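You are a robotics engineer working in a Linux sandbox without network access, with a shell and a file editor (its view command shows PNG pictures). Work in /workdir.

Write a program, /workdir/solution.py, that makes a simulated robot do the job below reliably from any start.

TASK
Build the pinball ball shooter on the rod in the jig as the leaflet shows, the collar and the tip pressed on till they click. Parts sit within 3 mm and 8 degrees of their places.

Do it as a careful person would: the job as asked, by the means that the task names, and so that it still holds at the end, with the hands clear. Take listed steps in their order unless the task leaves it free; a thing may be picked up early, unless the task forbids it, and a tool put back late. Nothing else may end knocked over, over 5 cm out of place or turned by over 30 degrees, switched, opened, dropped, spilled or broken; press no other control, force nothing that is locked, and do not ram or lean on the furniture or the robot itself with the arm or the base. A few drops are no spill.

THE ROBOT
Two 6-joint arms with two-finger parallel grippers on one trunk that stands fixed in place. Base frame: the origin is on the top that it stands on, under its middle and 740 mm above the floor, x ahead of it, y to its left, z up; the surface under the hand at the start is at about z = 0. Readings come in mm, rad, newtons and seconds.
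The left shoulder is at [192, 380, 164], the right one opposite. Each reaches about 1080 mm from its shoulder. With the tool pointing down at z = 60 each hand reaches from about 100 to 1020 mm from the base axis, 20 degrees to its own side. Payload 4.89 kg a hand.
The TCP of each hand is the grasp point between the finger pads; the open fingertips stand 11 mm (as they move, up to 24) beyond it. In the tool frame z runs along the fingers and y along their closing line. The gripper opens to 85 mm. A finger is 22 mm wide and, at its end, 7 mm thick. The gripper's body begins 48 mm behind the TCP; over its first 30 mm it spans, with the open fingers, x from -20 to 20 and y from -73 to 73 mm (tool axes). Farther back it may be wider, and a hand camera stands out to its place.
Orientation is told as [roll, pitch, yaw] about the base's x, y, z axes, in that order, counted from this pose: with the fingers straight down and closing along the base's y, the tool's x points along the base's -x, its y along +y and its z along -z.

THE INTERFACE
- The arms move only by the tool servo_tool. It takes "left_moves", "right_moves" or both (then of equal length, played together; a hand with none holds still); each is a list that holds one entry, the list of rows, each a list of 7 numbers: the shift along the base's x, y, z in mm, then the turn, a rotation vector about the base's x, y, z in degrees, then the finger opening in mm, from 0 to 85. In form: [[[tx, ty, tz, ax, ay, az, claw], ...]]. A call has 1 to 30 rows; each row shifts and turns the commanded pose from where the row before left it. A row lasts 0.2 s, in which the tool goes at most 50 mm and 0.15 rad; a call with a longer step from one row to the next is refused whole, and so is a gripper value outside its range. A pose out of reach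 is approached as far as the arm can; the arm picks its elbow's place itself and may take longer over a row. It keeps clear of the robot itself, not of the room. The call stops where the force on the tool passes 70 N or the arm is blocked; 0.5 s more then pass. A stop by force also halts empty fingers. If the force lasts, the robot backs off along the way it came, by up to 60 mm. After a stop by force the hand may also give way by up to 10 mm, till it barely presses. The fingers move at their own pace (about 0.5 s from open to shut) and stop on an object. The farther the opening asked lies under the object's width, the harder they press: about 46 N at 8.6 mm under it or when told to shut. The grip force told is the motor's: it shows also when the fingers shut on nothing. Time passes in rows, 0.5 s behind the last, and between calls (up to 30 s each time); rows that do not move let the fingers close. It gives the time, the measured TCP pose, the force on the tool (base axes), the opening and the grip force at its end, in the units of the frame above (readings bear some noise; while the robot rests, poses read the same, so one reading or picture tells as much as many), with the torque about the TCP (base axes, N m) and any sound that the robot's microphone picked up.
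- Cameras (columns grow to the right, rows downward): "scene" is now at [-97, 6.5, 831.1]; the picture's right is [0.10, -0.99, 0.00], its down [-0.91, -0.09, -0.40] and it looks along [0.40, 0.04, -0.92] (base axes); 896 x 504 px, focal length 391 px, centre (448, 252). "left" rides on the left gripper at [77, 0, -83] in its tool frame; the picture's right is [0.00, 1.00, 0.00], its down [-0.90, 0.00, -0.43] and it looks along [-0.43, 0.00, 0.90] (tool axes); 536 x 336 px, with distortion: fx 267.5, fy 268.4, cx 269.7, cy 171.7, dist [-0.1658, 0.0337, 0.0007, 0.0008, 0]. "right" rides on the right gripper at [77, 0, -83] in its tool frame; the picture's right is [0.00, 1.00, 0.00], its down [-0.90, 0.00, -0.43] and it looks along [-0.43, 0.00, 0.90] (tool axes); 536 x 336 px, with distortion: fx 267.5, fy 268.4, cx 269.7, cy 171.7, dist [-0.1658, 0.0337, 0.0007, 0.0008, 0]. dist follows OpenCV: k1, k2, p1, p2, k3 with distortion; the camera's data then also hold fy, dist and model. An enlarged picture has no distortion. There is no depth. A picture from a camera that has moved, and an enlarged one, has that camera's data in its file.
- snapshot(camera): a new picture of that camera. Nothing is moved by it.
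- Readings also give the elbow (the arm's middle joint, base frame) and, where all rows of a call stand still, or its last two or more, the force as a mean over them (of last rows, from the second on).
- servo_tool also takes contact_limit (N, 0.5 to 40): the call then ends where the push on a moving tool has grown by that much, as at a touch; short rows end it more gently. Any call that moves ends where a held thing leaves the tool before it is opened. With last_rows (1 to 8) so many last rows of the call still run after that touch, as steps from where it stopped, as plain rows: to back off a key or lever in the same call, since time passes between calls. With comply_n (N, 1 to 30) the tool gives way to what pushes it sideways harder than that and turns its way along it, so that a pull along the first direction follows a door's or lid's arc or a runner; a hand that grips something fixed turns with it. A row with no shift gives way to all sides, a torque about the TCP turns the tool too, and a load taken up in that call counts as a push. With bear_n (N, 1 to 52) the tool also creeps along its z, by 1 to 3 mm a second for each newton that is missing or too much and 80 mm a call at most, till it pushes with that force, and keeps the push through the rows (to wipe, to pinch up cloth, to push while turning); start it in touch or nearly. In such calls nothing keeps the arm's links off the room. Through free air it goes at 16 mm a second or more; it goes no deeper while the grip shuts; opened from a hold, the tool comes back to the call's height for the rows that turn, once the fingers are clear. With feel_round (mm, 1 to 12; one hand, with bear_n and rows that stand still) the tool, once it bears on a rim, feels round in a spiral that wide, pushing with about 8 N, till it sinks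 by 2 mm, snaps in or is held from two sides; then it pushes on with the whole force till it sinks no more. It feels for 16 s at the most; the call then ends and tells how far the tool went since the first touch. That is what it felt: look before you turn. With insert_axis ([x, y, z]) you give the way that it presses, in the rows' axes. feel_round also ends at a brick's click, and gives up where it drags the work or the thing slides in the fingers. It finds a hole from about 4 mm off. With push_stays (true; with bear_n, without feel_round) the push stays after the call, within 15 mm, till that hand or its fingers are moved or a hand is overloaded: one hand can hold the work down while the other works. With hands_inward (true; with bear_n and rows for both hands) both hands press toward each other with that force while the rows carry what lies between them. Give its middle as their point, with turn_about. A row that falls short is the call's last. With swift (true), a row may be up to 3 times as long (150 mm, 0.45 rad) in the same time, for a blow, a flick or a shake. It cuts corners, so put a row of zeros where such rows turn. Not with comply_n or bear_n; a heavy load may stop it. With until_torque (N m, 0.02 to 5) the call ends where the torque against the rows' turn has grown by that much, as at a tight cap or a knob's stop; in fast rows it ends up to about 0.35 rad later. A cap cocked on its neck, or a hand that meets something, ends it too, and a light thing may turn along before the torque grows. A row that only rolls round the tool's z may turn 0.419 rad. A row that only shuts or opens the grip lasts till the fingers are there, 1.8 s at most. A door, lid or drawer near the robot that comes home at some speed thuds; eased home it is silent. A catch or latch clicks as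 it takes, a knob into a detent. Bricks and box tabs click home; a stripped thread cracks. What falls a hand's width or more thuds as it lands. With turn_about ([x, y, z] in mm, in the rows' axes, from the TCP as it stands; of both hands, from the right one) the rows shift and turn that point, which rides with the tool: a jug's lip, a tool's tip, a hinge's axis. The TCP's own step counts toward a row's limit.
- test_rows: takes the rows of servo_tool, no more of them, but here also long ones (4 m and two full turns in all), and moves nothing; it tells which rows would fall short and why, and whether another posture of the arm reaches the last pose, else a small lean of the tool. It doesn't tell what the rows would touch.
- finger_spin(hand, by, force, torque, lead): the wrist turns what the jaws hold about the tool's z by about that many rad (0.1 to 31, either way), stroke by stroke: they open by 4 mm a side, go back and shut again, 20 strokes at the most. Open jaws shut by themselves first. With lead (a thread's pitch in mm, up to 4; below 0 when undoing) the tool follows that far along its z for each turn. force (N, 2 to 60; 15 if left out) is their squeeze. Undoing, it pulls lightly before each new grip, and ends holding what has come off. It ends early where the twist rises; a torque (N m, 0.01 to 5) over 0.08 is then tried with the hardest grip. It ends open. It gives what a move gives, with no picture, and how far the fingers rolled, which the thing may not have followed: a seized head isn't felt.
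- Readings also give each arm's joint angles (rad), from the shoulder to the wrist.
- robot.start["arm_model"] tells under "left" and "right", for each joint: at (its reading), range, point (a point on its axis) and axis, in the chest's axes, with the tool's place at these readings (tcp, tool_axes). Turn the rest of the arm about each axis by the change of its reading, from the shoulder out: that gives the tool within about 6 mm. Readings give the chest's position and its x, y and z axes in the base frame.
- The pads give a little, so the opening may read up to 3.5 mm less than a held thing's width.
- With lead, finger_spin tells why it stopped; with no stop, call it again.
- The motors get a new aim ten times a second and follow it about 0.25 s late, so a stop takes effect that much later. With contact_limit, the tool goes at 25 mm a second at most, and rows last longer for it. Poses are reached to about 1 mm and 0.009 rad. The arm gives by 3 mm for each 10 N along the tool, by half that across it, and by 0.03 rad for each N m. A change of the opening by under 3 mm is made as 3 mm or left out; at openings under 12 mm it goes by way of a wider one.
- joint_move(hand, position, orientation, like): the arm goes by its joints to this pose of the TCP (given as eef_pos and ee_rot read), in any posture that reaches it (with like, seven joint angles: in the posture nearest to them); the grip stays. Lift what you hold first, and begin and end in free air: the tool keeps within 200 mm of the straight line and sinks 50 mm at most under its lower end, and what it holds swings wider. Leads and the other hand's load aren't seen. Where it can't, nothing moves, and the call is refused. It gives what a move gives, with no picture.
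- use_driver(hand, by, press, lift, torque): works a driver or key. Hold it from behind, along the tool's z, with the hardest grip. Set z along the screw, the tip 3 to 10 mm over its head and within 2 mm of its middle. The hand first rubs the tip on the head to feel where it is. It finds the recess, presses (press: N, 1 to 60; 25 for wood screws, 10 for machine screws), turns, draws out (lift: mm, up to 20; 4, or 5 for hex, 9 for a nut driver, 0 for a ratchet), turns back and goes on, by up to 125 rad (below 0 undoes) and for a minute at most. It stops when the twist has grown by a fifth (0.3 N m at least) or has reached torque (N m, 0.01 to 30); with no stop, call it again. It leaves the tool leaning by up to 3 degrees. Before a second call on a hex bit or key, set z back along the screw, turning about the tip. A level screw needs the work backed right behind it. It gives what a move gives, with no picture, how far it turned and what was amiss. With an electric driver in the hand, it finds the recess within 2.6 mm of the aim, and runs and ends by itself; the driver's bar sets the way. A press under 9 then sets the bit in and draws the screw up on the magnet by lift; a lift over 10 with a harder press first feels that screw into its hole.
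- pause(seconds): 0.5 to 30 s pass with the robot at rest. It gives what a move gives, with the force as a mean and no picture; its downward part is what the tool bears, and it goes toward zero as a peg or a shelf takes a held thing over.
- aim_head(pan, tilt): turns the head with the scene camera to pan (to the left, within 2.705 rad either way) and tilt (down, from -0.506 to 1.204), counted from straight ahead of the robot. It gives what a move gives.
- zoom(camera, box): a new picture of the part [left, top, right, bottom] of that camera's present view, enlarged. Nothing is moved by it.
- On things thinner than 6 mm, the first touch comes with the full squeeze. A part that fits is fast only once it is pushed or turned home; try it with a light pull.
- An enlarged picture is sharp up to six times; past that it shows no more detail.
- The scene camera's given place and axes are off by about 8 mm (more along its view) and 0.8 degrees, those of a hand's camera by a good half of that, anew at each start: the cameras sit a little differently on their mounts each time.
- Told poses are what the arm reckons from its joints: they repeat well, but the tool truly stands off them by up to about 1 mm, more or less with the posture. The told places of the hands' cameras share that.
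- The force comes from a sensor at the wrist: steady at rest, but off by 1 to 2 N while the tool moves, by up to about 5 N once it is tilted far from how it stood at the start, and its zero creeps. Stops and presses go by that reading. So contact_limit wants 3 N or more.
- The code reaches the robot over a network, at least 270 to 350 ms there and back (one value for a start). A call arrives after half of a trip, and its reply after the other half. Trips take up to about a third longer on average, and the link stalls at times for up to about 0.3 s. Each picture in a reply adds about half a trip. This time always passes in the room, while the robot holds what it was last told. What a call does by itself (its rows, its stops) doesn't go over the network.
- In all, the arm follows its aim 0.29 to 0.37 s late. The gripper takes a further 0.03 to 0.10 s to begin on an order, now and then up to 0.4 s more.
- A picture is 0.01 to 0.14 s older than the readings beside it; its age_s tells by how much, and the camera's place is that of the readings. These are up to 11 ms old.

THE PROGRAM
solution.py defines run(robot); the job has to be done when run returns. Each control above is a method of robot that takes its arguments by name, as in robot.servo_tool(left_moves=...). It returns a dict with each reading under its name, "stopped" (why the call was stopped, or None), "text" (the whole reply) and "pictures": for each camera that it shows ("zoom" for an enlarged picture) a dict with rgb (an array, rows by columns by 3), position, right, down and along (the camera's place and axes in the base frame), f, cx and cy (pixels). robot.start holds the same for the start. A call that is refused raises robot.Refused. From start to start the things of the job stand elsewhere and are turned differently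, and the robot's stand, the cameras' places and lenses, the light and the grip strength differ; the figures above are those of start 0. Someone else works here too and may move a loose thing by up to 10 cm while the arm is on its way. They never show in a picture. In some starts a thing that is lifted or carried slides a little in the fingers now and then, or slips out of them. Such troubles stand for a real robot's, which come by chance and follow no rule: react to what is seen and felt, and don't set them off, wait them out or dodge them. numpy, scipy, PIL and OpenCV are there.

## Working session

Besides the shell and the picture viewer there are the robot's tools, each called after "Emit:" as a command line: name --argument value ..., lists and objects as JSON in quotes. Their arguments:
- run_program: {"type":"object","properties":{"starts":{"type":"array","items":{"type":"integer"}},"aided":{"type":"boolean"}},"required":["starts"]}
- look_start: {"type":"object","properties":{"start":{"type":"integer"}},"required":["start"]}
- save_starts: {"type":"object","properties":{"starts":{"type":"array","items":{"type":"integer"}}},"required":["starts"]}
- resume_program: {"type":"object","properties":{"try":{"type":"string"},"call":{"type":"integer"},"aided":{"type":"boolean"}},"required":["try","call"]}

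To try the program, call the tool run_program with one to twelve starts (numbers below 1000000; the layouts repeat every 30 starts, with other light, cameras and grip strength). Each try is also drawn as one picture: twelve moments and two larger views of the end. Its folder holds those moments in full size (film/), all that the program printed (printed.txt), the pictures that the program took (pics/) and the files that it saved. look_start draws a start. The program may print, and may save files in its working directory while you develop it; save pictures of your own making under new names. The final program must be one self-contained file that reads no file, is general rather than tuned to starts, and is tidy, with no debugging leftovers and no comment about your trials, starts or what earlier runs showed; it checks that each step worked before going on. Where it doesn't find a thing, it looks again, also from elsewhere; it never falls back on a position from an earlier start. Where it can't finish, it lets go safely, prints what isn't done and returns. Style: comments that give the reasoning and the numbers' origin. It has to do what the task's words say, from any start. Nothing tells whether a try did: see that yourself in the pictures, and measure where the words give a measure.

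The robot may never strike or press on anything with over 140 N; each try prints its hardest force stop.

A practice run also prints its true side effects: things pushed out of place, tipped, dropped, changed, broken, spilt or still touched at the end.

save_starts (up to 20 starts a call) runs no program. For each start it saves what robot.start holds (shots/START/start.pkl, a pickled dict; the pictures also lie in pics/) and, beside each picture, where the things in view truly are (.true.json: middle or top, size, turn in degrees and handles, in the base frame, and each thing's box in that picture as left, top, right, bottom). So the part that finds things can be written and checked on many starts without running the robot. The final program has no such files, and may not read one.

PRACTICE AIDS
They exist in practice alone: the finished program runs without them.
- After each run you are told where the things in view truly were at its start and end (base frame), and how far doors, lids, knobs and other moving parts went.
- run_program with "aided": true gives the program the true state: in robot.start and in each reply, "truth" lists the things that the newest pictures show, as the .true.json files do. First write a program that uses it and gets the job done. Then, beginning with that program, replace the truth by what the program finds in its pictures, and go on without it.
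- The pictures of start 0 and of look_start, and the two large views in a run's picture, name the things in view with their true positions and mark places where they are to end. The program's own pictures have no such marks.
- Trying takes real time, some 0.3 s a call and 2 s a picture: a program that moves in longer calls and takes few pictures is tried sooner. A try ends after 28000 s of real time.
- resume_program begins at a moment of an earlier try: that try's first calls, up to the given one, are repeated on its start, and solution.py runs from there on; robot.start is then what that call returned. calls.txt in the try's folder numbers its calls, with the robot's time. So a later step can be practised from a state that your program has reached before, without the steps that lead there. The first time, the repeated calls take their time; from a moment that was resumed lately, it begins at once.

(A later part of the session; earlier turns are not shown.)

Emit:
run_program --starts '[0,2,3,5,6,7,8,9,10,11,12,13]' --aided true

```text
start 0: the program ran to its end; ended at 347 s after 166 calls; force stops 0; side effects: none; picture: runs/011_start0/film.png
truly, at the start (base frame, mm): short barrel spring middle [235.0, 381.0, 10.0], turned -39.0 degrees; shooter housing middle [221.0, -133.0, 23.0], turned -95.0 degrees; long shooter spring middle [107.0, 254.0, 44.0], turned -69.0 degrees; brass shooter collar middle [189.0, 359.0, 5.0], turned 2.0 degrees; white shooter tip middle [202.0, -6.0, 8.0], turned 146.0 degrees; ball shooter leaflet middle [466.0, 122.0, 133.0], turned -78.0 degrees; playfield leaflet middle [345.0, 812.0, 133.0], turned -78.0 degrees; brass post nut middle [154.0, 827.0, 63.0], turned -78.0 degrees; shooter rod middle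 [232.0, 74.0, 101.0], turned -78.0 degrees; scrap tray middle [146.0, 567.0, 13.0], turned -78.0 degrees; new cover middle [76.0, 944.0, 16.0], turned -78.0 degrees; cover rest middle [68.0, 949.0, 7.0], turned -78.0 degrees
truly, at the end (base frame, mm): short barrel spring middle [232.0, 73.0, 42.0], turned -122.0 degrees; shooter housing middle [233.0, 74.0, 74.0], turned -78.0 degrees; long shooter spring middle [232.0, 73.0, 130.0], turned -97.0 degrees; brass shooter collar middle [232.0, 74.0, 169.0], turned -60.0 degrees; white shooter tip middle [232.0, 74.0, 192.0], turned -62.0 degrees; shooter rod middle [232.0, 74.0, 101.0], turned -78.0 degrees; spring peg block middle [125.0, 207.0, 10.0], turned -69.0 degrees; ball shooter leaflet middle [466.0, 122.0, 133.0], turned -78.0 degrees
name': 'white shooter tip', 'centre': [202.0, -6.0, 8.0], 'size': [16.0, 16.0, 22.0], 'yaw': 146.0, 'tilt': 90, 'foot_top_z': [0.0, 16.0]}
[126 t=264.2] plan left 0 38.0 0.8 [ 196.1 -105.3    8. ] 0.1
[130 t=276.9] grip 18.7 [-0.5 -0.3  0.4 -0.  -0.1 -0. ]
[132 t=278.8] lifted tip off [ 8.5 -6.7  0.2] tool [  0.8 -10.8  -0.2] tilt 90 yaw 149.0 146 op 18.7 F [ 0.8  0.3 -0.1] 
[137 t=291.0] set down [ 196.1 -105.3    8. ] {'name': 'white shooter tip', 'centre': [197.0, -104.0, 8.0], 'size': [16.0, 16.0, 22.0], 'yaw': 56.0, 'tilt': 90, 'foot_top_z': [-1.0, 18.0]}
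[137 t=291.0] tip {'name': 'white shooter tip', 'centre': [197.0, -104.0, 8.0], 'size': [16.0, 16.0, 22.0], 'yaw': 56.0, 'tilt': 90, 'foot_top_z': [-1.0, 18.0]}
[137 t=291.0] plan left 12 32.0 1.0 None 0.0
[141 t=301.3] grip 13.3 [-0.9 -0.5 -0.1  0.2  0.1 -0.2]
[143 t=303.2] lifted tip off [-0.4 -0.2 -0.3] tool [ 0.2 -0.4  0.3] tilt 90 yaw 54.0 146 op 13.3 F [0.3 0.3 0. ] 
[146 t=311.1] atrod tip off [ 0.1 -1.3 -0.1] tool [ 0.2 -0.2 -1.3] tilt 3 yaw -62.0 105 op 13.3 F [ 1.4 -3.9  1.5] 
   call 148 316.0 ['stopped in row 10 (left hand): the force on the tool changed by as much as was asked; the commanded pose now l']
[148 t=316.0] entered 0 [-0.2  0.4 -4.3] [ 1.1 -4.3  1.3]
   call 149 318.2 ['stopped in row 7 (left hand): the force on the tool changed by as much as was asked; the commanded pose now li']
[149 t=318.2] sunk to 186.6 True [ 1.1 -3.1 -1.2] [-0.3  0.4 -9.4  0.2 -0.2 -0.1]
[150 t=318.2] seated tip off [ 0.3 -1.4  0.4] tool [ 0.7 -0.1 -1.3] tilt 3 yaw -62.0 105 op 15.6 F [ 1.1 -3.1 -1.2] 
[154 t=325.2] on rod True {'name': 'white shooter tip', 'centre': [232.0, 74.0, 197.0], 'size': [16.0, 16.0, 22.0], 'yaw': -62.0, 'tilt': 2, 'foot_top_z': [186.0, 209.0]}
[156 t=331.0] press opening 0.0
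   call 157 334.4 ['stopped in row 13 (left hand): the force on the tool changed by as much as was asked; the commanded pose now l']
[157 t=334.4] press 208.4 [0.4 0.  0.2] 0.0 1
[158 t=335.9] press 208.3 [ 0.3 -0.5  7.2] 0.0 1
[159 t=337.2] press 208.2 [-0.7 -0.2 14.3] 0.0 1
[160 t=338.7] press 207.5 [-0.3 -0.1 18.8] 0.0 1
   call 161 340.1 ['heard: snap']
[161 t=340.1] press 203.4 [-0.2  0.3 16.3] 0.0 2
[162 t=341.5] press 202.9 [-0.3  0.6 21.2] 0.0 2
[163 t=342.9] press 203.0 [-0.8  1.2 28.8] 0.0 2
[166 t=346.7] on rod True {'name': 'white shooter tip', 'centre': [232.0, 74.0, 192.0], 'size': [16.0, 16.0, 22.0], 'yaw': -62.0, 'tilt': 0, 'foot_top_z': [180.0, 203.0]}
[166 t=346.7] done 632.8514134883881

start 2: the program ran to its end; ended at 317 s after 168 calls; force stops 0; side effects: none; picture: runs/011_start2/film.png
truly, at the start (base frame, mm): shooter housing middle [46.0, 87.0, 23.0], turned 79.0 degrees; long shooter spring middle [337.0, 357.0, 44.0], turned -113.0 degrees; brass shooter collar middle [184.0, 326.0, 5.0], turned -157.0 degrees; white shooter tip middle [135.0, 282.0, 8.0], turned 99.0 degrees; ball shooter leaflet middle [366.0, 7.0, 133.0], turned -123.0 degrees; shooter rod middle [166.0, 138.0, 101.0], turned -123.0 degrees; spring peg block middle [317.0, 311.0, 10.0], turned -113.0 degrees
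truly, at the end (base frame, mm): short barrel spring middle [167.0, 138.0, 42.0], turned 82.0 degrees; shooter housing middle [166.0, 138.0, 74.0], turned 58.0 degrees; long shooter spring middle [166.0, 138.0, 130.0], turned -150.0 degrees; brass shooter collar middle [166.0, 138.0, 169.0], turned -135.0 degrees; white shooter tip middle [135.0, 282.0, 8.0], turned 99.0 degrees; shooter rod middle [166.0, 138.0, 101.0], turned -123.0 degrees; spring peg block middle [317.0, 311.0, 10.0], turned -113.0 degrees; ball shooter leaflet middle [366.0, 7.0, 133.0], turned -123.0 degrees; scrap tray middle [454.0, 547.0, 13.0], turned -123.0 degrees
p', 'centre': [135.0, 282.0, 8.0], 'size': [16.0, 16.0, 22.0], 'yaw': 99.0, 'tilt': 90, 'foot_top_z': [0.0, 16.0]}
[111 t=223.2] plan right 0 38.0 1.1 [141.6 305.7   8. ] 0.1
[115 t=232.2] grip 0.0 [ 1.8  1.3 17.9  0.3  0.2  0.2]
[117 t=235.2] SETBACK wrong width
[118 t=235.2] {'name': 'white shooter tip', 'centre': [135.0, 282.0, 8.0], 'size': [16.0, 16.0, 22.0], 'yaw': 99.0, 'tilt': 90, 'foot_top_z': [0.0, 16.0]}
[123 t=242.2] tiles 1 unseen 0.7755775577557755
[123 t=242.2] tip {'name': 'white shooter tip', 'centre': [135.0, 282.0, 8.0], 'size': [16.0, 16.0, 22.0], 'yaw': 99.0, 'tilt': 90, 'foot_top_z': [0.0, 16.0]}
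[123 t=242.2] plan right 0 38.0 1.1 [141.6 305.7   8. ] 0.1
[127 t=252.3] grip 0.0 [ 2.   1.2 18.5  0.2 -0.3 -0.1]
[129 t=255.2] SETBACK wrong width
[130 t=255.2] {'name': 'white shooter tip', 'centre': [135.0, 282.0, 8.0], 'size': [16.0, 16.0, 22.0], 'yaw': 99.0, 'tilt': 90, 'foot_top_z': [0.0, 16.0]}
[135 t=262.1] tiles 1 unseen 0.7742574257425743
[135 t=262.1] tip {'name': 'white shooter tip', 'centre': [135.0, 282.0, 8.0], 'size': [16.0, 16.0, 22.0], 'yaw': 99.0, 'tilt': 90, 'foot_top_z': [0.0, 16.0]}
[135 t=262.1] plan right 0 38.0 1.1 [141.6 305.7   8. ] 0.1
[139 t=271.2] grip 0.0 [ 1.4 -0.3 15.7 -0.1  0.4 -0. ]
[141 t=274.1] SETBACK wrong width
[142 t=274.1] {'name': 'white shooter tip', 'centre': [135.0, 282.0, 8.0], 'size': [16.0, 16.0, 22.0], 'yaw': 99.0, 'tilt': 90, 'foot_top_z': [0.0, 16.0]}
[147 t=281.1] tiles 1 unseen 0.7749174917491749
[147 t=281.1] tip {'name': 'white shooter tip', 'centre': [135.0, 282.0, 8.0], 'size': [16.0, 16.0, 22.0], 'yaw': 99.0, 'tilt': 90, 'foot_top_z': [0.0, 16.0]}
[147 t=281.1] plan right 0 38.0 1.1 [141.6 305.7   8. ] 0.1
[151 t=290.9] grip 0.0 [ 0.8 -0.6 15.6 -0.1  0.1 -0. ]
[153 t=294.0] SETBACK wrong width
[154 t=294.0] {'name': 'white shooter tip', 'centre': [135.0, 282.0, 8.0], 'size': [16.0, 16.0, 22.0], 'yaw': 99.0, 'tilt': 90, 'foot_top_z': [0.0, 16.0]}
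[159 t=300.8] tiles 1 unseen 0.7735973597359735
[159 t=300.8] tip {'name': 'white shooter tip', 'centre': [135.0, 282.0, 8.0], 'size': [16.0, 16.0, 22.0], 'yaw': 99.0, 'tilt': 90, 'foot_top_z': [0.0, 16.0]}
[159 t=300.8] plan right 0 38.0 1.1 [141.6 305.7   8. ] 0.1
[163 t=311.2] grip 0.0 [ 2.1  0.5 18.5  0.1  0.3 -0.1]
[165 t=314.1] SETBACK wrong width
[166 t=314.1] {'name': 'white shooter tip', 'centre': [135.0, 282.0, 8.0], 'size': [16.0, 16.0, 22.0], 'yaw': 99.0, 'tilt': 90, 'foot_top_z': [0.0, 16.0]}
[168 t=317.1] done 544.8802626132965

start 3: the program ran to its end; ended at 54 s after 19 calls; force stops 0; side effects: none; picture: runs/011_start3/film.png
truly, at the start (base frame, mm): short barrel spring middle [34.0, 275.0, 10.0], turned -128.0 degrees; shooter housing middle [40.0, -100.0, 23.0], turned 155.0 degrees; long shooter spring middle [249.0, 288.0, 44.0], turned -123.0 degrees; brass shooter collar middle [201.0, 372.0, 5.0], turned 119.0 degrees; white shooter tip middle [67.0, -33.0, 8.0], turned -75.0 degrees; ball shooter leaflet middle [316.0, -43.0, 133.0], turned -123.0 degrees; scrap tray middle [404.0, 497.0, 13.0], turned -123.0 degrees; brass post nut middle [594.0, 675.0, 63.0], turned -123.0 degrees; playfield leaflet middle [718.0, 530.0, 133.0], turned -123.0 degrees; spring peg block middle [221.0, 247.0, 10.0], turned -123.0 degrees; new cover middle [621.0, 814.0, 16.0], turned -123.0 degrees
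truly, at the end (base frame, mm): short barrel spring middle [34.0, 275.0, 10.0], turned -128.0 degrees; shooter housing middle [40.0, -100.0, 23.0], turned 155.0 degrees; long shooter spring middle [249.0, 288.0, 44.0], turned -123.0 degrees; brass shooter collar middle [201.0, 372.0, 5.0], turned 119.0 degrees; white shooter tip middle [67.0, -33.0, 8.0], turned -75.0 degrees
Traceback (most recent call last):
  File "solution.py", line 957, in run
    job=Job(spy); job.setup(); job.search(PARTS,job.jig.at)
                  ~~~~~~~~~^^
  File "solution.py", line 829, in setup
    s.find_jig(); furnish(s.room,s.jig); s.planner=Planner(s.room,s.jig)
                                 ^^^^^
AttributeError: 'Job' object has no attribute 'jig'

start 5: the program ran to its end; ended at 259 s after 136 calls; force stops 0; side effects: none; picture: runs/011_start5/film.png
truly, at the start (base frame, mm): short barrel spring middle [462.0, -359.0, 10.0], turned -103.0 degrees; shooter housing middle [220.0, -794.0, 23.0], turned -45.0 degrees; long shooter spring middle [331.0, -431.0, 44.0], turned -102.0 degrees; brass shooter collar middle [317.0, -504.0, 15.0], turned 33.0 degrees; white shooter tip middle [314.0, -676.0, 8.0], turned -151.0 degrees; playfield leaflet middle [486.0, 104.0, 133.0], turned -78.0 degrees; brass post nut middle [296.0, 119.0, 63.0], turned -78.0 degrees; scrap tray middle [288.0, -140.0, 13.0], turned -78.0 degrees; shooter rod middle [374.0, -633.0, 101.0], turned -78.0 degrees; new cover middle [218.0, 237.0, 16.0], turned -78.0 degrees; cover rest middle [209.0, 242.0, 7.0], turned -78.0 degrees
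truly, at the end (base frame, mm): short barrel spring middle [373.0, -634.0, 42.0], turned -147.0 degrees; shooter housing middle [374.0, -634.0, 74.0], turned -78.0 degrees; long shooter spring middle [374.0, -633.0, 130.0], turned -119.0 degrees; brass shooter collar middle [316.0, -502.0, 15.0], turned 33.0 degrees; white shooter tip middle [314.0, -676.0, 8.0], turned -151.0 degrees; spring peg block middle [318.0, -478.0, 10.0], turned -102.0 degrees; shooter rod middle [374.0, -633.0, 101.0], turned -78.0 degrees; ball shooter leaflet middle [607.0, -585.0, 133.0], turned -78.0 degrees; scrap tray middle [288.0, -140.0, 13.0], turned -78.0 degrees
 18.0, 10.0], 'yaw': 32.0, 'tilt': 0, 'foot_top_z': [10.0, 20.0]}
[99 t=197.0] tiles 1 unseen 0.7568954457985888
[99 t=197.0] collar {'name': 'brass shooter collar', 'centre': [317.0, -503.0, 15.0], 'size': [18.0, 18.0, 10.0], 'yaw': 32.0, 'tilt': 0, 'foot_top_z': [10.0, 20.0]}
[99 t=197.0] plan right 40 34.0 0.1 None 0.2
   call 102 204.8 ['stopped in row 8 (right hand): the force on the tool changed by as much as was asked; the commanded pose now l']
[103 t=206.3] SETBACK touched on the way down
[104 t=206.3] {'name': 'brass shooter collar', 'centre': [317.0, -502.0, 15.0], 'size': [18.0, 18.0, 10.0], 'yaw': 33.0, 'tilt': 0, 'foot_top_z': [10.0, 20.0]}
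[109 t=213.3] tiles 1 unseen 0.7697241821680565
[109 t=213.3] collar {'name': 'brass shooter collar', 'centre': [317.0, -502.0, 15.0], 'size': [18.0, 18.0, 10.0], 'yaw': 33.0, 'tilt': 0, 'foot_top_z': [10.0, 20.0]}
[109 t=213.3] plan right 40 34.0 0.1 None 0.2
   call 112 221.9 ['stopped in row 8 (right hand): the force on the tool changed by as much as was asked; the commanded pose now l']
[113 t=223.3] SETBACK touched on the way down
[114 t=223.3] {'name': 'brass shooter collar', 'centre': [316.0, -502.0, 15.0], 'size': [18.0, 18.0, 10.0], 'yaw': 33.0, 'tilt': 0, 'foot_top_z': [10.0, 20.0]}
[119 t=230.1] tiles 1 unseen 0.7697241821680565
[119 t=230.1] collar {'name': 'brass shooter collar', 'centre': [316.0, -502.0, 15.0], 'size': [18.0, 18.0, 10.0], 'yaw': 33.0, 'tilt': 0, 'foot_top_z': [10.0, 20.0]}
[119 t=230.1] plan right 40 34.0 0.1 None 0.1
   call 122 238.1 ['stopped in row 8 (right hand): the force on the tool changed by as much as was asked; the commanded pose now l']
[123 t=239.5] SETBACK touched on the way down
[124 t=239.5] {'name': 'brass shooter collar', 'centre': [316.0, -502.0, 15.0], 'size': [18.0, 18.0, 10.0], 'yaw': 33.0, 'tilt': 0, 'foot_top_z': [10.0, 20.0]}
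[129 t=246.2] tiles 1 unseen 0.7690827453495831
[129 t=246.2] collar {'name': 'brass shooter collar', 'centre': [316.0, -502.0, 15.0], 'size': [18.0, 18.0, 10.0], 'yaw': 33.0, 'tilt': 0, 'foot_top_z': [10.0, 20.0]}
[129 t=246.2] plan right 40 34.0 0.1 None 0.1
   call 132 254.2 ['stopped in row 8 (right hand): the force on the tool changed by as much as was asked; the commanded pose now l']
[133 t=255.8] SETBACK touched on the way down
[134 t=255.8] {'name': 'brass shooter collar', 'centre': [316.0, -502.0, 15.0], 'size': [18.0, 18.0, 10.0], 'yaw': 33.0, 'tilt': 0, 'foot_top_z': [10.0, 20.0]}
[136 t=258.9] done 408.4671778678894

start 6: the program ran to its end; ended at 308 s after 152 calls; force stops 0; side effects: none; picture: runs/011_start6/film.png
truly, at the start (base frame, mm): short barrel spring middle [289.0, 387.0, 10.0], turned 51.0 degrees; shooter housing middle [230.0, -104.0, 23.0], turned -78.0 degrees; long shooter spring middle [165.0, 268.0, 44.0], turned -98.0 degrees; brass shooter collar middle [106.0, 208.0, 5.0], turned 19.0 degrees; white shooter tip middle [182.0, -225.0, 8.0], turned -135.0 degrees; ball shooter leaflet middle [469.0, 119.0, 133.0], turned -76.0 degrees; playfield leaflet middle [345.0, 812.0, 133.0], turned -78.0 degrees; shooter rod middle [232.0, 74.0, 101.0], turned -78.0 degrees; brass post nut middle [154.0, 827.0, 63.0], turned -78.0 degrees; spring peg block middle [158.0, 218.0, 10.0], turned -98.0 degrees; scrap tray middle [146.0, 567.0, 13.0], turned -78.0 degrees; new cover middle [76.0, 944.0, 16.0], turned -78.0 degrees; cover rest middle [68.0, 949.0, 7.0], turned -78.0 degrees
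truly, at the end (base frame, mm): short barrel spring middle [232.0, 73.0, 42.0], turned -7.0 degrees; shooter housing middle [233.0, 74.0, 74.0], turned -78.0 degrees; long shooter spring middle [232.0, 73.0, 130.0], turned -127.0 degrees; brass shooter collar middle [232.0, 74.0, 169.0], turned 46.0 degrees; white shooter tip middle [232.0, 74.0, 192.0], turned -25.0 degrees; shooter rod middle [232.0, 74.0, 101.0], turned -78.0 degrees; spring peg block middle [158.0, 218.0, 10.0], turned -98.0 degrees; ball shooter leaflet middle [469.0, 119.0, 133.0], turned -76.0 degrees
5 (left hand): the force on the tool changed by as much as was asked; the commanded pose now l']
[116 t=247.5] press 175.3 [-0.1  0.6  1.3] 10.9 0
[117 t=248.9] press 175.1 [-0.2 -0.2  7.6] 10.9 0
   call 118 250.3 ['heard: snap']
[118 t=250.3] press 174.1 [-0.2  0.5 12.8] 10.9 1
[119 t=251.6] press 174.0 [-0.5  0.7 20.2] 10.9 1
[120 t=253.0] press 174.0 [-0.9  1.5 27.5] 10.9 1
[123 t=256.5] on rod True {'name': 'brass shooter collar', 'centre': [232.0, 74.0, 169.0], 'size': [18.0, 18.0, 10.0], 'yaw': 46.0, 'tilt': 0, 'foot_top_z': [164.0, 174.0]}
[123 t=256.5] tip {'name': 'white shooter tip', 'centre': [182.0, -225.0, 8.0], 'size': [16.0, 16.0, 22.0], 'yaw': -135.0, 'tilt': 90, 'foot_top_z': [0.0, 16.0]}
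[123 t=256.5] plan left -24 32.0 0.5 None 0.0
[127 t=265.4] grip 14.0 [ 0.3  0.6  0.3  0.   0.2 -0.1]
[129 t=267.1] lifted tip off [ 0.2 -0.5 -0.4] tool [ 0.4 -0.5  0.3] tilt 90 yaw 135.0 -149 op 14.0 F [-0.9 -0.2 -1.2] 
[132 t=274.9] atrod tip off [-0.6 -0.3  0.1] tool [ 0.2 -0.5  0.3] tilt 0 yaw -26.0 150 op 14.0 F [-0.2 -2.2 -0.7] 
   call 134 279.6 ['stopped in row 9 (left hand): the force on the tool changed by as much as was asked; the commanded pose now li']
[134 t=279.6] entered 0 [ 0.2 -0.4 -4.7] [ 0.  -2.5 -0.2]
   call 135 281.6 ['stopped in row 6 (left hand): the force on the tool changed by as much as was asked; the commanded pose now li']
[135 t=281.6] sunk to 185.2 True [-0.1 -2.5 -1.8] [  0.   -0.5 -10.8   0.2   0.5  -0.4]
[136 t=281.6] seated tip off [-0.   0.3  0.6] tool [ 0.6  0.3 -0.1] tilt 1 yaw -25.0 150 op 16.0 F [-0.1 -2.5 -1.8] 
[140 t=287.5] on rod True {'name': 'white shooter tip', 'centre': [232.0, 74.0, 197.0], 'size': [16.0, 16.0, 22.0], 'yaw': -25.0, 'tilt': 1, 'foot_top_z': [185.0, 208.0]}
[142 t=292.8] press opening 0.0
   call 143 296.3 ['stopped in row 13 (left hand): the force on the tool changed by as much as was asked; the commanded pose now l']
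[143 t=296.3] press 207.4 [0.2 0.3 0.5] 0.0 1
[144 t=297.6] press 207.3 [-0.6  0.4  7.6] 0.0 1
[145 t=298.9] press 207.5 [-0.9  0.7 14.7] 0.0 1
   call 146 300.2 ['heard: snap']
[146 t=300.2] press 204.2 [-1.   0.6 13.5] 0.0 2
[147 t=301.6] press 202.6 [-1.1  1.  15.8] 0.0 2
[148 t=302.9] press 202.7 [-1.   1.5 23.7] 0.0 2
[149 t=304.3] press 202.3 [-1.2  1.9 30.9] 0.0 2
[152 t=307.7] on rod True {'name': 'white shooter tip', 'centre': [232.0, 74.0, 192.0], 'size': [16.0, 16.0, 22.0], 'yaw': -25.0, 'tilt': 0, 'foot_top_z': [180.0, 203.0]}
[152 t=307.7] done 570.5220935344696

start 7: the program ran to its end; ended at 75 s after 48 calls; force stops 0; side effects: none; picture: runs/011_start7/film.png
truly, at the start (base frame, mm): short barrel spring middle [157.0, 34.0, 10.0], turned -84.0 degrees; shooter housing middle [149.0, -226.0, 23.0], turned -140.0 degrees; long shooter spring middle [212.0, 310.0, 44.0], turned -96.0 degrees; brass shooter collar middle [360.0, 386.0, 5.0], turned -99.0 degrees; white shooter tip middle [263.0, -86.0, 8.0], turned 113.0 degrees; ball shooter leaflet middle [466.0, 122.0, 133.0], turned -78.0 degrees; shooter rod middle [232.0, 74.0, 101.0], turned -78.0 degrees
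truly, at the end (base frame, mm): short barrel spring middle [157.0, 34.0, 10.0], turned -84.0 degrees; shooter housing middle [149.0, -226.0, 23.0], turned -140.0 degrees; long shooter spring middle [212.0, 310.0, 44.0], turned -96.0 degrees; brass shooter collar middle [360.0, 386.0, 5.0], turned -99.0 degrees; white shooter tip middle [263.0, -86.0, 8.0], turned 113.0 degrees
[5 t=10.4] parks {'right': array([ 1. , -0.1,  0.5,  0.3,  1.6,  0. ]), 'left': array([ 1.4, -0.1,  0.5,  0.3,  1.6,  0. ])}
[18 t=32.8] calib az [-104.8  164.7   75.4]
[33 t=54.4] tiles 5 unseen 0.21428571428571427
[33 t=54.4] short spring {'name': 'short barrel spring', 'centre': [157.0, 34.0, 10.0], 'size': [18.0, 18.0, 19.0], 'yaw': -84.0, 'tilt': 0, 'foot_top_z': [0.0, 19.0]}
[33 t=54.4] plan right 40 34.0 0.3 None 0.1
[33 t=54.4] SETBACK there is no free way for the arm
[34 t=54.4] {'name': 'short barrel spring', 'centre': [157.0, 34.0, 10.0], 'size': [18.0, 18.0, 19.0], 'yaw': -84.0, 'tilt': 0, 'foot_top_z': [0.0, 19.0]}
[36 t=60.8] short spring {'name': 'short barrel spring', 'centre': [157.0, 34.0, 10.0], 'size': [18.0, 18.0, 19.0], 'yaw': -84.0, 'tilt': 0, 'foot_top_z': [0.0, 19.0]}
[36 t=60.8] plan right 40 34.0 0.4 None 0.2
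[36 t=60.8] SETBACK there is no free way for the arm
[37 t=60.8] {'name': 'short barrel spring', 'centre': [157.0, 34.0, 10.0], 'size': [18.0, 18.0, 19.0], 'yaw': -84.0, 'tilt': 0, 'foot_top_z': [0.0, 19.0]}
[39 t=64.5] short spring {'name': 'short barrel spring', 'centre': [157.0, 34.0, 10.0], 'size': [18.0, 18.0, 19.0], 'yaw': -84.0, 'tilt': 0, 'foot_top_z': [0.0, 19.0]}
[39 t=64.5] plan right 40 34.0 0.4 None 0.2
[39 t=64.5] SETBACK there is no free way for the arm
[40 t=64.5] {'name': 'short barrel spring', 'centre': [157.0, 34.0, 10.0], 'size': [18.0, 18.0, 19.0], 'yaw': -84.0, 'tilt': 0, 'foot_top_z': [0.0, 19.0]}
[42 t=68.0] short spring {'name': 'short barrel spring', 'centre': [157.0, 34.0, 10.0], 'size': [18.0, 18.0, 19.0], 'yaw': -84.0, 'tilt': 0, 'foot_top_z': [0.0, 19.0]}
[42 t=68.0] plan right 40 34.0 0.4 None 0.2
[42 t=68.0] SETBACK there is no free way for the arm
[43 t=68.0] {'name': 'short barrel spring', 'centre': [157.0, 34.0, 10.0], 'size': [18.0, 18.0, 19.0], 'yaw': -84.0, 'tilt': 0, 'foot_top_z': [0.0, 19.0]}
[45 t=71.5] short spring {'name': 'short barrel spring', 'centre': [157.0, 34.0, 10.0], 'size': [18.0, 18.0, 19.0], 'yaw': -84.0, 'tilt': 0, 'foot_top_z': [0.0, 19.0]}
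[45 t=71.5] plan right 40 34.0 0.4 None 0.2
[45 t=71.5] SETBACK there is no free way for the arm
[46 t=71.5] {'name': 'short barrel spring', 'centre': [157.0, 34.0, 10.0], 'size': [18.0, 18.0, 19.0], 'yaw': -84.0, 'tilt': 0, 'foot_top_z': [0.0, 19.0]}
[48 t=74.9] done 110.84315729141235

start 8: the program ran to its end; ended at 293 s after 148 calls; force stops 0; side effects: none; picture: runs/011_start8/film.png
truly, at the start (base frame, mm): short barrel spring middle [116.0, 92.0, 10.0], turned -109.0 degrees; shooter housing middle [259.0, -19.0, 23.0], turned -146.0 degrees; long shooter spring middle [111.0, 278.0, 44.0], turned -108.0 degrees; brass shooter collar middle [230.0, 386.0, 5.0], turned -143.0 degrees; white shooter tip middle [205.0, -119.0, 8.0], turned -112.0 degrees; ball shooter leaflet middle [431.0, 157.0, 133.0], turned -78.0 degrees; shooter rod middle [197.0, 109.0, 101.0], turned -78.0 degrees; spring peg block middle [96.0, 231.0, 10.0], turned -108.0 degrees
truly, at the end (base frame, mm): short barrel spring middle [197.0, 110.0, 42.0], turned -99.0 degrees; shooter housing middle [197.0, 110.0, 74.0], turned -78.0 degrees; long shooter spring middle [197.0, 109.0, 130.0], turned -104.0 degrees; brass shooter collar middle [197.0, 109.0, 169.0], turned -150.0 degrees; white shooter tip middle [197.0, 109.0, 192.0], turned -46.0 degrees; shooter rod middle [197.0, 109.0, 101.0], turned -78.0 degrees; spring peg block middle [96.0, 231.0, 10.0], turned -108.0 degrees; ball shooter leaflet middle [431.0, 157.0, 133.0], turned -78.0 degrees
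 15 (right hand): the force on the tool changed by as much as was asked; the commanded pose now ']
[109 t=221.6] press 175.1 [-0.1 -0.2  0.6] 10.8 0
[110 t=223.1] press 175.0 [-0.1 -0.1  6.7] 10.8 0
[111 t=224.4] press 174.8 [ 0.1 -0.3 12.9] 10.8 0
[112 t=225.8] press 174.6 [-0.5 -0.2 19.6] 10.8 0
   call 113 227.2 ['heard: snap']
[113 t=227.2] press 173.3 [-0.4 -0.9 22.7] 10.8 1
[114 t=228.6] press 173.3 [-0.4 -1.4 29.4] 11.3 1
[117 t=232.6] on rod True {'name': 'brass shooter collar', 'centre': [197.0, 109.0, 169.0], 'size': [18.0, 18.0, 10.0], 'yaw': -150.0, 'tilt': 0, 'foot_top_z': [164.0, 174.0]}
[117 t=232.6] tip {'name': 'white shooter tip', 'centre': [205.0, -119.0, 8.0], 'size': [16.0, 16.0, 22.0], 'yaw': -112.0, 'tilt': 90, 'foot_top_z': [0.0, 16.0]}
[117 t=232.6] plan right -12 32.0 0.6 None 0.0
[121 t=243.1] grip 14.0 [-0.4  0.2  0.1  0.  -0.   0.3]
[123 t=244.9] lifted tip off [ 0.8  0.1 -0.2] tool [-0.3 -0.7  0.3] tilt 90 yaw -23.0 -22 op 14.0 F [ 0.4  0.2 -1.3] 
[126 t=253.9] atrod tip off [-0.2 -0.3  0.2] tool [ 0.2 -0.4 -0.1] tilt 0 yaw -47.0 135 op 14.0 F [0.6 1.1 1. ] 
[128 t=258.8] entered 0 [-0.   0.4 -4.6] [0.  0.8 3.6]
   call 129 261.0 ['heard: snap', 'stopped in row 7 (right hand): the force on the tool changed by as much as was asked; the commanded pose now l']
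[129 t=261.0] sunk to 183.8 True [ 0.8  1.  -2.8] [ -0.    0.5 -12.2   0.4   0.1  -0. ]
[130 t=261.0] seated tip off [ 0.  -0.6  0. ] tool [-0.  -0.4 -0.4] tilt 0 yaw -46.0 135 op 16.1 F [ 0.8  1.  -2.8] 
[134 t=266.3] on rod True {'name': 'white shooter tip', 'centre': [197.0, 109.0, 193.0], 'size': [16.0, 16.0, 22.0], 'yaw': -46.0, 'tilt': 0, 'foot_top_z': [182.0, 205.0]}
[136 t=273.7] press opening 0.0
   call 137 277.5 ['stopped in row 15 (right hand): the force on the tool changed by as much as was asked; the commanded pose now ']
[137 t=277.5] press 204.3 [ 0.5 -0.5  0.3] 0.0 2
[138 t=278.9] press 204.2 [ 0.4 -0.2  7. ] 0.0 2
[139 t=280.2] press 203.5 [-0.2  0.  12.5] 0.0 2
[140 t=281.6] press 202.7 [ 0.6 -0.2 16.8] 0.0 2
[141 t=283.1] press 202.7 [ 0.3  0.  23.5] 0.0 2
[142 t=284.4] press 202.3 [ 0.2 -0.3 29.8] 0.0 2
[143 t=285.9] press 202.1 [ 0.1 -0.9 36.4] 0.0 2
[144 t=287.2] press 202.0 [-0.6 -1.5 43.3] 0.0 2
[145 t=288.6] press 201.8 [-1.3 -1.4 49.8] 0.0 2
[148 t=292.3] on rod True {'name': 'white shooter tip', 'centre': [197.0, 109.0, 192.0], 'size': [16.0, 16.0, 22.0], 'yaw': -46.0, 'tilt': 0, 'foot_top_z': [180.0, 203.0]}
[148 t=292.3] done 537.2498278617859

start 9: the program ran to its end; ended at 267 s after 139 calls; force stops 0; side effects: none; picture: runs/011_start9/film.png
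truly, at the start (base frame, mm): short barrel spring middle [304.0, 214.0, 10.0], turned -125.0 degrees; shooter housing middle [46.0, 164.0, 23.0], turned -24.0 degrees; long shooter spring middle [190.0, 297.0, 44.0], turned -117.0 degrees; brass shooter collar middle [239.0, 399.0, 5.0], turned -19.0 degrees; white shooter tip middle [2.0, -171.0, 8.0], turned 125.0 degrees; ball shooter leaflet middle [316.0, -43.0, 133.0], turned -123.0 degrees; brass post nut middle [594.0, 675.0, 63.0], turned -123.0 degrees; shooter rod middle [116.0, 88.0, 101.0], turned -123.0 degrees; scrap tray middle [404.0, 497.0, 13.0], turned -123.0 degrees
truly, at the end (base frame, mm): shooter housing middle [117.0, 88.0, 74.0], turned 56.0 degrees; long shooter spring middle [116.0, 88.0, 130.0], turned -90.0 degrees; brass shooter collar middle [117.0, 88.0, 169.0], turned 17.0 degrees; white shooter tip middle [116.0, 88.0, 192.0], turned 34.0 degrees; shooter rod middle [117.0, 88.0, 101.0], turned -123.0 degrees; ball shooter leaflet middle [316.0, -43.0, 133.0], turned -123.0 degrees; spring peg block middle [168.0, 252.0, 10.0], turned -117.0 degrees
, 'foot_top_z': [165.0, 175.0]}
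[101 t=197.6] press opening 10.7
   call 102 201.3 ['stopped in row 14 (right hand): the force on the tool changed by as much as was asked; the commanded pose now ']
[102 t=201.3] press 175.5 [ 0.4 -0.2  0.8] 10.7 0
[103 t=202.7] press 175.4 [ 0.3 -0.7  7.1] 10.7 0
[104 t=204.1] press 175.1 [-0.6 -0.9 14. ] 10.7 0
[105 t=205.4] press 175.0 [ 0.1 -0.7 20.5] 10.7 0
[106 t=206.8] press 175.1 [ 0.2 -1.1 24.9] 10.7 0
   call 107 208.2 ['heard: snap']
[107 t=208.2] press 174.3 [-0.1 -2.1 32.4] 11.1 1
[110 t=211.8] on rod True {'name': 'brass shooter collar', 'centre': [117.0, 88.0, 169.0], 'size': [18.0, 18.0, 10.0], 'yaw': 17.0, 'tilt': 0, 'foot_top_z': [164.0, 174.0]}
[110 t=211.8] tip {'name': 'white shooter tip', 'centre': [2.0, -171.0, 8.0], 'size': [16.0, 16.0, 22.0], 'yaw': 125.0, 'tilt': 90, 'foot_top_z': [0.0, 16.0]}
[110 t=211.8] plan right -12 32.0 0.7 None 0.0
[114 t=222.5] grip 13.3 [-0.6  0.6 -0.2  0.1 -0.1  0.1]
[116 t=224.3] lifted tip off [-0.1 -0.8  0.7] tool [-0.7 -0.5 -0.6] tilt 88 yaw -123.0 129 op 13.3 F [ 0.6 -0.1 -0.5] 
[119 t=233.4] atrod tip off [2.5 1.3 0.5] tool [-0.1 -0.8 -2.7] tilt 2 yaw 35.0 -135 op 12.9 F [1.8 0.8 0.6] 
[121 t=238.3] entered 0 [-0.1 -0.1 -4.6] [2.3 0.5 4. ]
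   call 122 240.4 ['stopped in row 7 (right hand): the force on the tool changed by as much as was asked; the commanded pose now l']
[122 t=240.4] sunk to 185.2 True [2.  0.4 0.4] [  0.2   0.1 -10.8  -0.1   0.2  -0.3]
[123 t=240.4] seated tip off [2.4 1.1 1.2] tool [ 0.7 -0.9 -2.7] tilt 3 yaw 34.0 -135 op 15.5 F [2.  0.4 0.4] 
[127 t=245.7] on rod True {'name': 'white shooter tip', 'centre': [117.0, 88.0, 197.0], 'size': [16.0, 16.0, 22.0], 'yaw': 34.0, 'tilt': 2, 'foot_top_z': [185.0, 208.0]}
[129 t=251.2] press opening 0.0
   call 130 254.6 ['stopped in row 13 (right hand): the force on the tool changed by as much as was asked; the commanded pose now ']
[130 t=254.6] press 207.9 [-0.2 -0.5  0.7] 0.0 1
[131 t=256.0] press 207.7 [-0.3 -0.5  6.6] 0.0 1
[132 t=257.4] press 207.6 [-0.6 -0.5 13.6] 0.0 1
[133 t=258.8] press 207.0 [-0.3 -0.4 16.7] 0.0 1
   call 134 260.1 ['heard: snap']
[134 t=260.1] press 202.9 [-0.7 -1.  17.1] 0.0 2
[135 t=261.5] press 202.8 [-0.8 -0.6 22.8] 0.0 2
[136 t=262.9] press 202.6 [-0.8 -0.9 29.9] 0.0 2
[139 t=266.5] on rod True {'name': 'white shooter tip', 'centre': [116.0, 88.0, 192.0], 'size': [16.0, 16.0, 22.0], 'yaw': 34.0, 'tilt': 0, 'foot_top_z': [180.0, 203.0]}
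[139 t=266.5] done 509.82185769081116

start 10: the program ran to its end; ended at 284 s after 155 calls; force stops 1, the hardest at 70 N; side effects: none; picture: runs/011_start10/film.png
truly, at the start (base frame, mm): short barrel spring middle [136.0, 122.0, 10.0], turned -114.0 degrees; shooter housing middle [184.0, -155.0, 23.0], turned -49.0 degrees; brass shooter collar middle [274.0, 342.0, 5.0], turned -50.0 degrees; white shooter tip middle [230.0, -236.0, 8.0], turned 103.0 degrees; ball shooter leaflet middle [466.0, 122.0, 133.0], turned -78.0 degrees; shooter rod middle [232.0, 74.0, 101.0], turned -78.0 degrees
truly, at the end (base frame, mm): shooter housing middle [232.0, 74.0, 74.0], turned -78.0 degrees; long shooter spring middle [233.0, 74.0, 130.0], turned -88.0 degrees; brass shooter collar middle [232.0, 74.0, 169.0], turned -52.0 degrees; white shooter tip middle [312.0, -222.0, 8.0], turned 27.0 degrees; ball shooter leaflet middle [466.0, 122.0, 133.0], turned -78.0 degrees
': [16.0, 16.0, 22.0], 'yaw': 27.0, 'tilt': 90, 'foot_top_z': [-2.0, 18.0]}
[109 t=217.6] SETBACK moved
[110 t=217.6] {'name': 'white shooter tip', 'centre': [311.0, -220.0, 8.0], 'size': [16.0, 16.0, 22.0], 'yaw': 27.0, 'tilt': 90, 'foot_top_z': [-2.0, 18.0]}
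[115 t=224.4] tiles 1 unseen 0.762987012987013
[115 t=224.4] tip {'name': 'white shooter tip', 'centre': [311.0, -220.0, 8.0], 'size': [16.0, 16.0, 22.0], 'yaw': 27.0, 'tilt': 90, 'foot_top_z': [-2.0, 18.0]}
[115 t=224.4] plan right 0 32.0 0.9 None 0.0
   call 119 232.8 ['stopped in row 1 (right hand): the force on the tool passed its limit at 70 N (the readings are from after the']
[119 t=232.8] SETBACK a move was stopped: stopped in row 1 (right hand): the force on the tool passed its limit at 70 N (the readings are from after the stop); the commanded pose is now the measured one
[120 t=232.8] {'name': 'white shooter tip', 'centre': [311.0, -220.0, 8.0], 'size': [16.0, 16.0, 22.0], 'yaw': 27.0, 'tilt': 90, 'foot_top_z': [-2.0, 18.0]}
[122 t=235.9] tip {'name': 'white shooter tip', 'centre': [311.0, -220.0, 8.0], 'size': [16.0, 16.0, 22.0], 'yaw': 27.0, 'tilt': 90, 'foot_top_z': [-2.0, 18.0]}
[122 t=235.9] plan right 0 32.0 0.7 None 0.0
[126 t=242.0] grip 19.1 [ 0.1  0.  -0.5 -0.1 -0.1  0.1]
[128 t=244.9] SETBACK wrong width
[129 t=244.9] {'name': 'white shooter tip', 'centre': [312.0, -220.0, 8.0], 'size': [16.0, 16.0, 22.0], 'yaw': 27.0, 'tilt': 90, 'foot_top_z': [-2.0, 17.0]}
[134 t=251.2] tiles 1 unseen 0.7967532467532468
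[134 t=251.2] tip {'name': 'white shooter tip', 'centre': [312.0, -220.0, 8.0], 'size': [16.0, 16.0, 22.0], 'yaw': 27.0, 'tilt': 90, 'foot_top_z': [-2.0, 17.0]}
[134 t=251.2] plan right 0 32.0 0.8 None 0.0
[138 t=259.9] grip 19.1 [ 0.2  0.1 -0.3  0.   0.  -0.3]
[140 t=262.7] SETBACK wrong width
[141 t=262.7] {'name': 'white shooter tip', 'centre': [312.0, -221.0, 8.0], 'size': [16.0, 16.0, 22.0], 'yaw': 27.0, 'tilt': 90, 'foot_top_z': [-2.0, 17.0]}
[146 t=268.4] tiles 1 unseen 0.798051948051948
[146 t=268.4] tip {'name': 'white shooter tip', 'centre': [312.0, -221.0, 8.0], 'size': [16.0, 16.0, 22.0], 'yaw': 27.0, 'tilt': 90, 'foot_top_z': [-2.0, 17.0]}
[146 t=268.4] plan right -12 32.0 0.5 None 0.0
[150 t=277.1] grip 19.1 [ 0.1 -0.2  0.1 -0.2 -0.1 -0.1]
[152 t=280.0] SETBACK wrong width
[153 t=280.0] {'name': 'white shooter tip', 'centre': [312.0, -222.0, 8.0], 'size': [16.0, 16.0, 22.0], 'yaw': 27.0, 'tilt': 90, 'foot_top_z': [-2.0, 17.0]}
[155 t=283.5] done 495.4149434566498

start 11: the program ran to its end; ended at 266 s after 138 calls; force stops 0; side effects: none; picture: runs/011_start11/film.png
truly, at the start (base frame, mm): short barrel spring middle [124.0, 133.0, 10.0], turned 161.0 degrees; shooter housing middle [363.0, -192.0, 23.0], turned 58.0 degrees; brass shooter collar middle [83.0, -29.0, 5.0], turned 59.0 degrees; white shooter tip middle [273.0, -152.0, 8.0], turned -178.0 degrees; ball shooter leaflet middle [466.0, 122.0, 133.0], turned -78.0 degrees; shooter rod middle [232.0, 74.0, 101.0], turned -78.0 degrees; spring peg block middle [57.0, 218.0, 10.0], turned -97.0 degrees
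truly, at the end (base frame, mm): shooter housing middle [232.0, 75.0, 74.0], turned 102.0 degrees; long shooter spring middle [233.0, 75.0, 130.0], turned -113.0 degrees; brass shooter collar middle [233.0, 74.0, 169.0], turned 37.0 degrees; white shooter tip middle [232.0, 74.0, 192.0], turned -61.0 degrees; shooter rod middle [233.0, 74.0, 101.0], turned -78.0 degrees; spring peg block middle [57.0, 218.0, 10.0], turned -97.0 degrees; ball shooter leaflet middle [466.0, 122.0, 133.0], turned -78.0 degrees
0, 10.0], 'yaw': 37.0, 'tilt': 0, 'foot_top_z': [165.0, 175.0]}
[101 t=199.3] press opening 10.8
   call 102 203.4 ['stopped in row 16 (right hand): the force on the tool changed by as much as was asked; the commanded pose now ']
[102 t=203.4] press 175.2 [-0.7  0.9 -0.1] 10.8 0
[103 t=204.7] press 175.0 [-0.8  0.8  6.1] 10.8 0
[104 t=206.0] press 174.8 [-0.9 -0.1 12.3] 10.8 0
   call 105 207.3 ['heard: snap']
[105 t=207.3] press 173.6 [-1.3 -1.2 17.8] 10.8 1
[106 t=208.7] press 173.5 [-1.5 -1.  24.9] 10.8 1
[107 t=210.1] press 173.7 [-2.  -2.6 31.3] 10.8 1
[110 t=213.8] on rod True {'name': 'brass shooter collar', 'centre': [232.0, 74.0, 169.0], 'size': [18.0, 18.0, 10.0], 'yaw': 37.0, 'tilt': 0, 'foot_top_z': [164.0, 174.0]}
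[110 t=213.8] tip {'name': 'white shooter tip', 'centre': [273.0, -152.0, 8.0], 'size': [16.0, 16.0, 22.0], 'yaw': -178.0, 'tilt': 90, 'foot_top_z': [0.0, 16.0]}
[110 t=213.8] plan right -24 32.0 0.3 None 0.0
[114 t=222.9] grip 14.4 [-0.2  0.5 -0.7 -0.1  0.3 -0.3]
[116 t=224.7] lifted tip off [-0.1 -0.2 -0.5] tool [ 0.3 -0.2  0.4] tilt 90 yaw -98.0 33 op 14.4 F [0.  0.5 0.4] 
[119 t=233.3] atrod tip off [-0.   0.1  0.6] tool [ 0.6  0.  -0.1] tilt 0 yaw -61.0 120 op 14.4 F [-1.9  0.   1.4] 
[121 t=237.9] entered 0 [ 0.6 -0.  -4.9] [-1.7  0.5  4.9]
   call 122 240.2 ['stopped in row 7 (right hand): the force on the tool changed by as much as was asked; the commanded pose now l']
[122 t=240.2] sunk to 184.6 True [-2.1  0.1 -0.9] [  1.    0.1 -11.4   0.1   0.   -0.2]
[123 t=240.2] seated tip off [-0.  -0.1  0.3] tool [ 0.3 -0.1 -0.2] tilt 0 yaw -61.0 120 op 16.0 F [-2.1  0.1 -0.9] 
[127 t=245.4] on rod True {'name': 'white shooter tip', 'centre': [232.0, 74.0, 196.0], 'size': [16.0, 16.0, 22.0], 'yaw': -61.0, 'tilt': 0, 'foot_top_z': [185.0, 207.0]}
[129 t=251.5] press opening 0.0
   call 130 255.1 ['stopped in row 14 (right hand): the force on the tool changed by as much as was asked; the commanded pose now ']
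[130 t=255.1] press 206.6 [-0.7  0.5  0.3] 0.0 1
[131 t=256.4] press 206.4 [-0.3  0.6  6.8] 0.0 1
[132 t=257.7] press 206.4 [-0.6 -0.2 13.7] 0.0 1
   call 133 259.0 ['heard: snap']
[133 t=259.0] press 203.2 [-0.9 -0.1 12.7] 0.0 2
[134 t=260.4] press 202.3 [-1.1 -0.7 18.3] 0.0 2
[135 t=261.6] press 202.1 [-0.7 -0.3 25.6] 0.0 2
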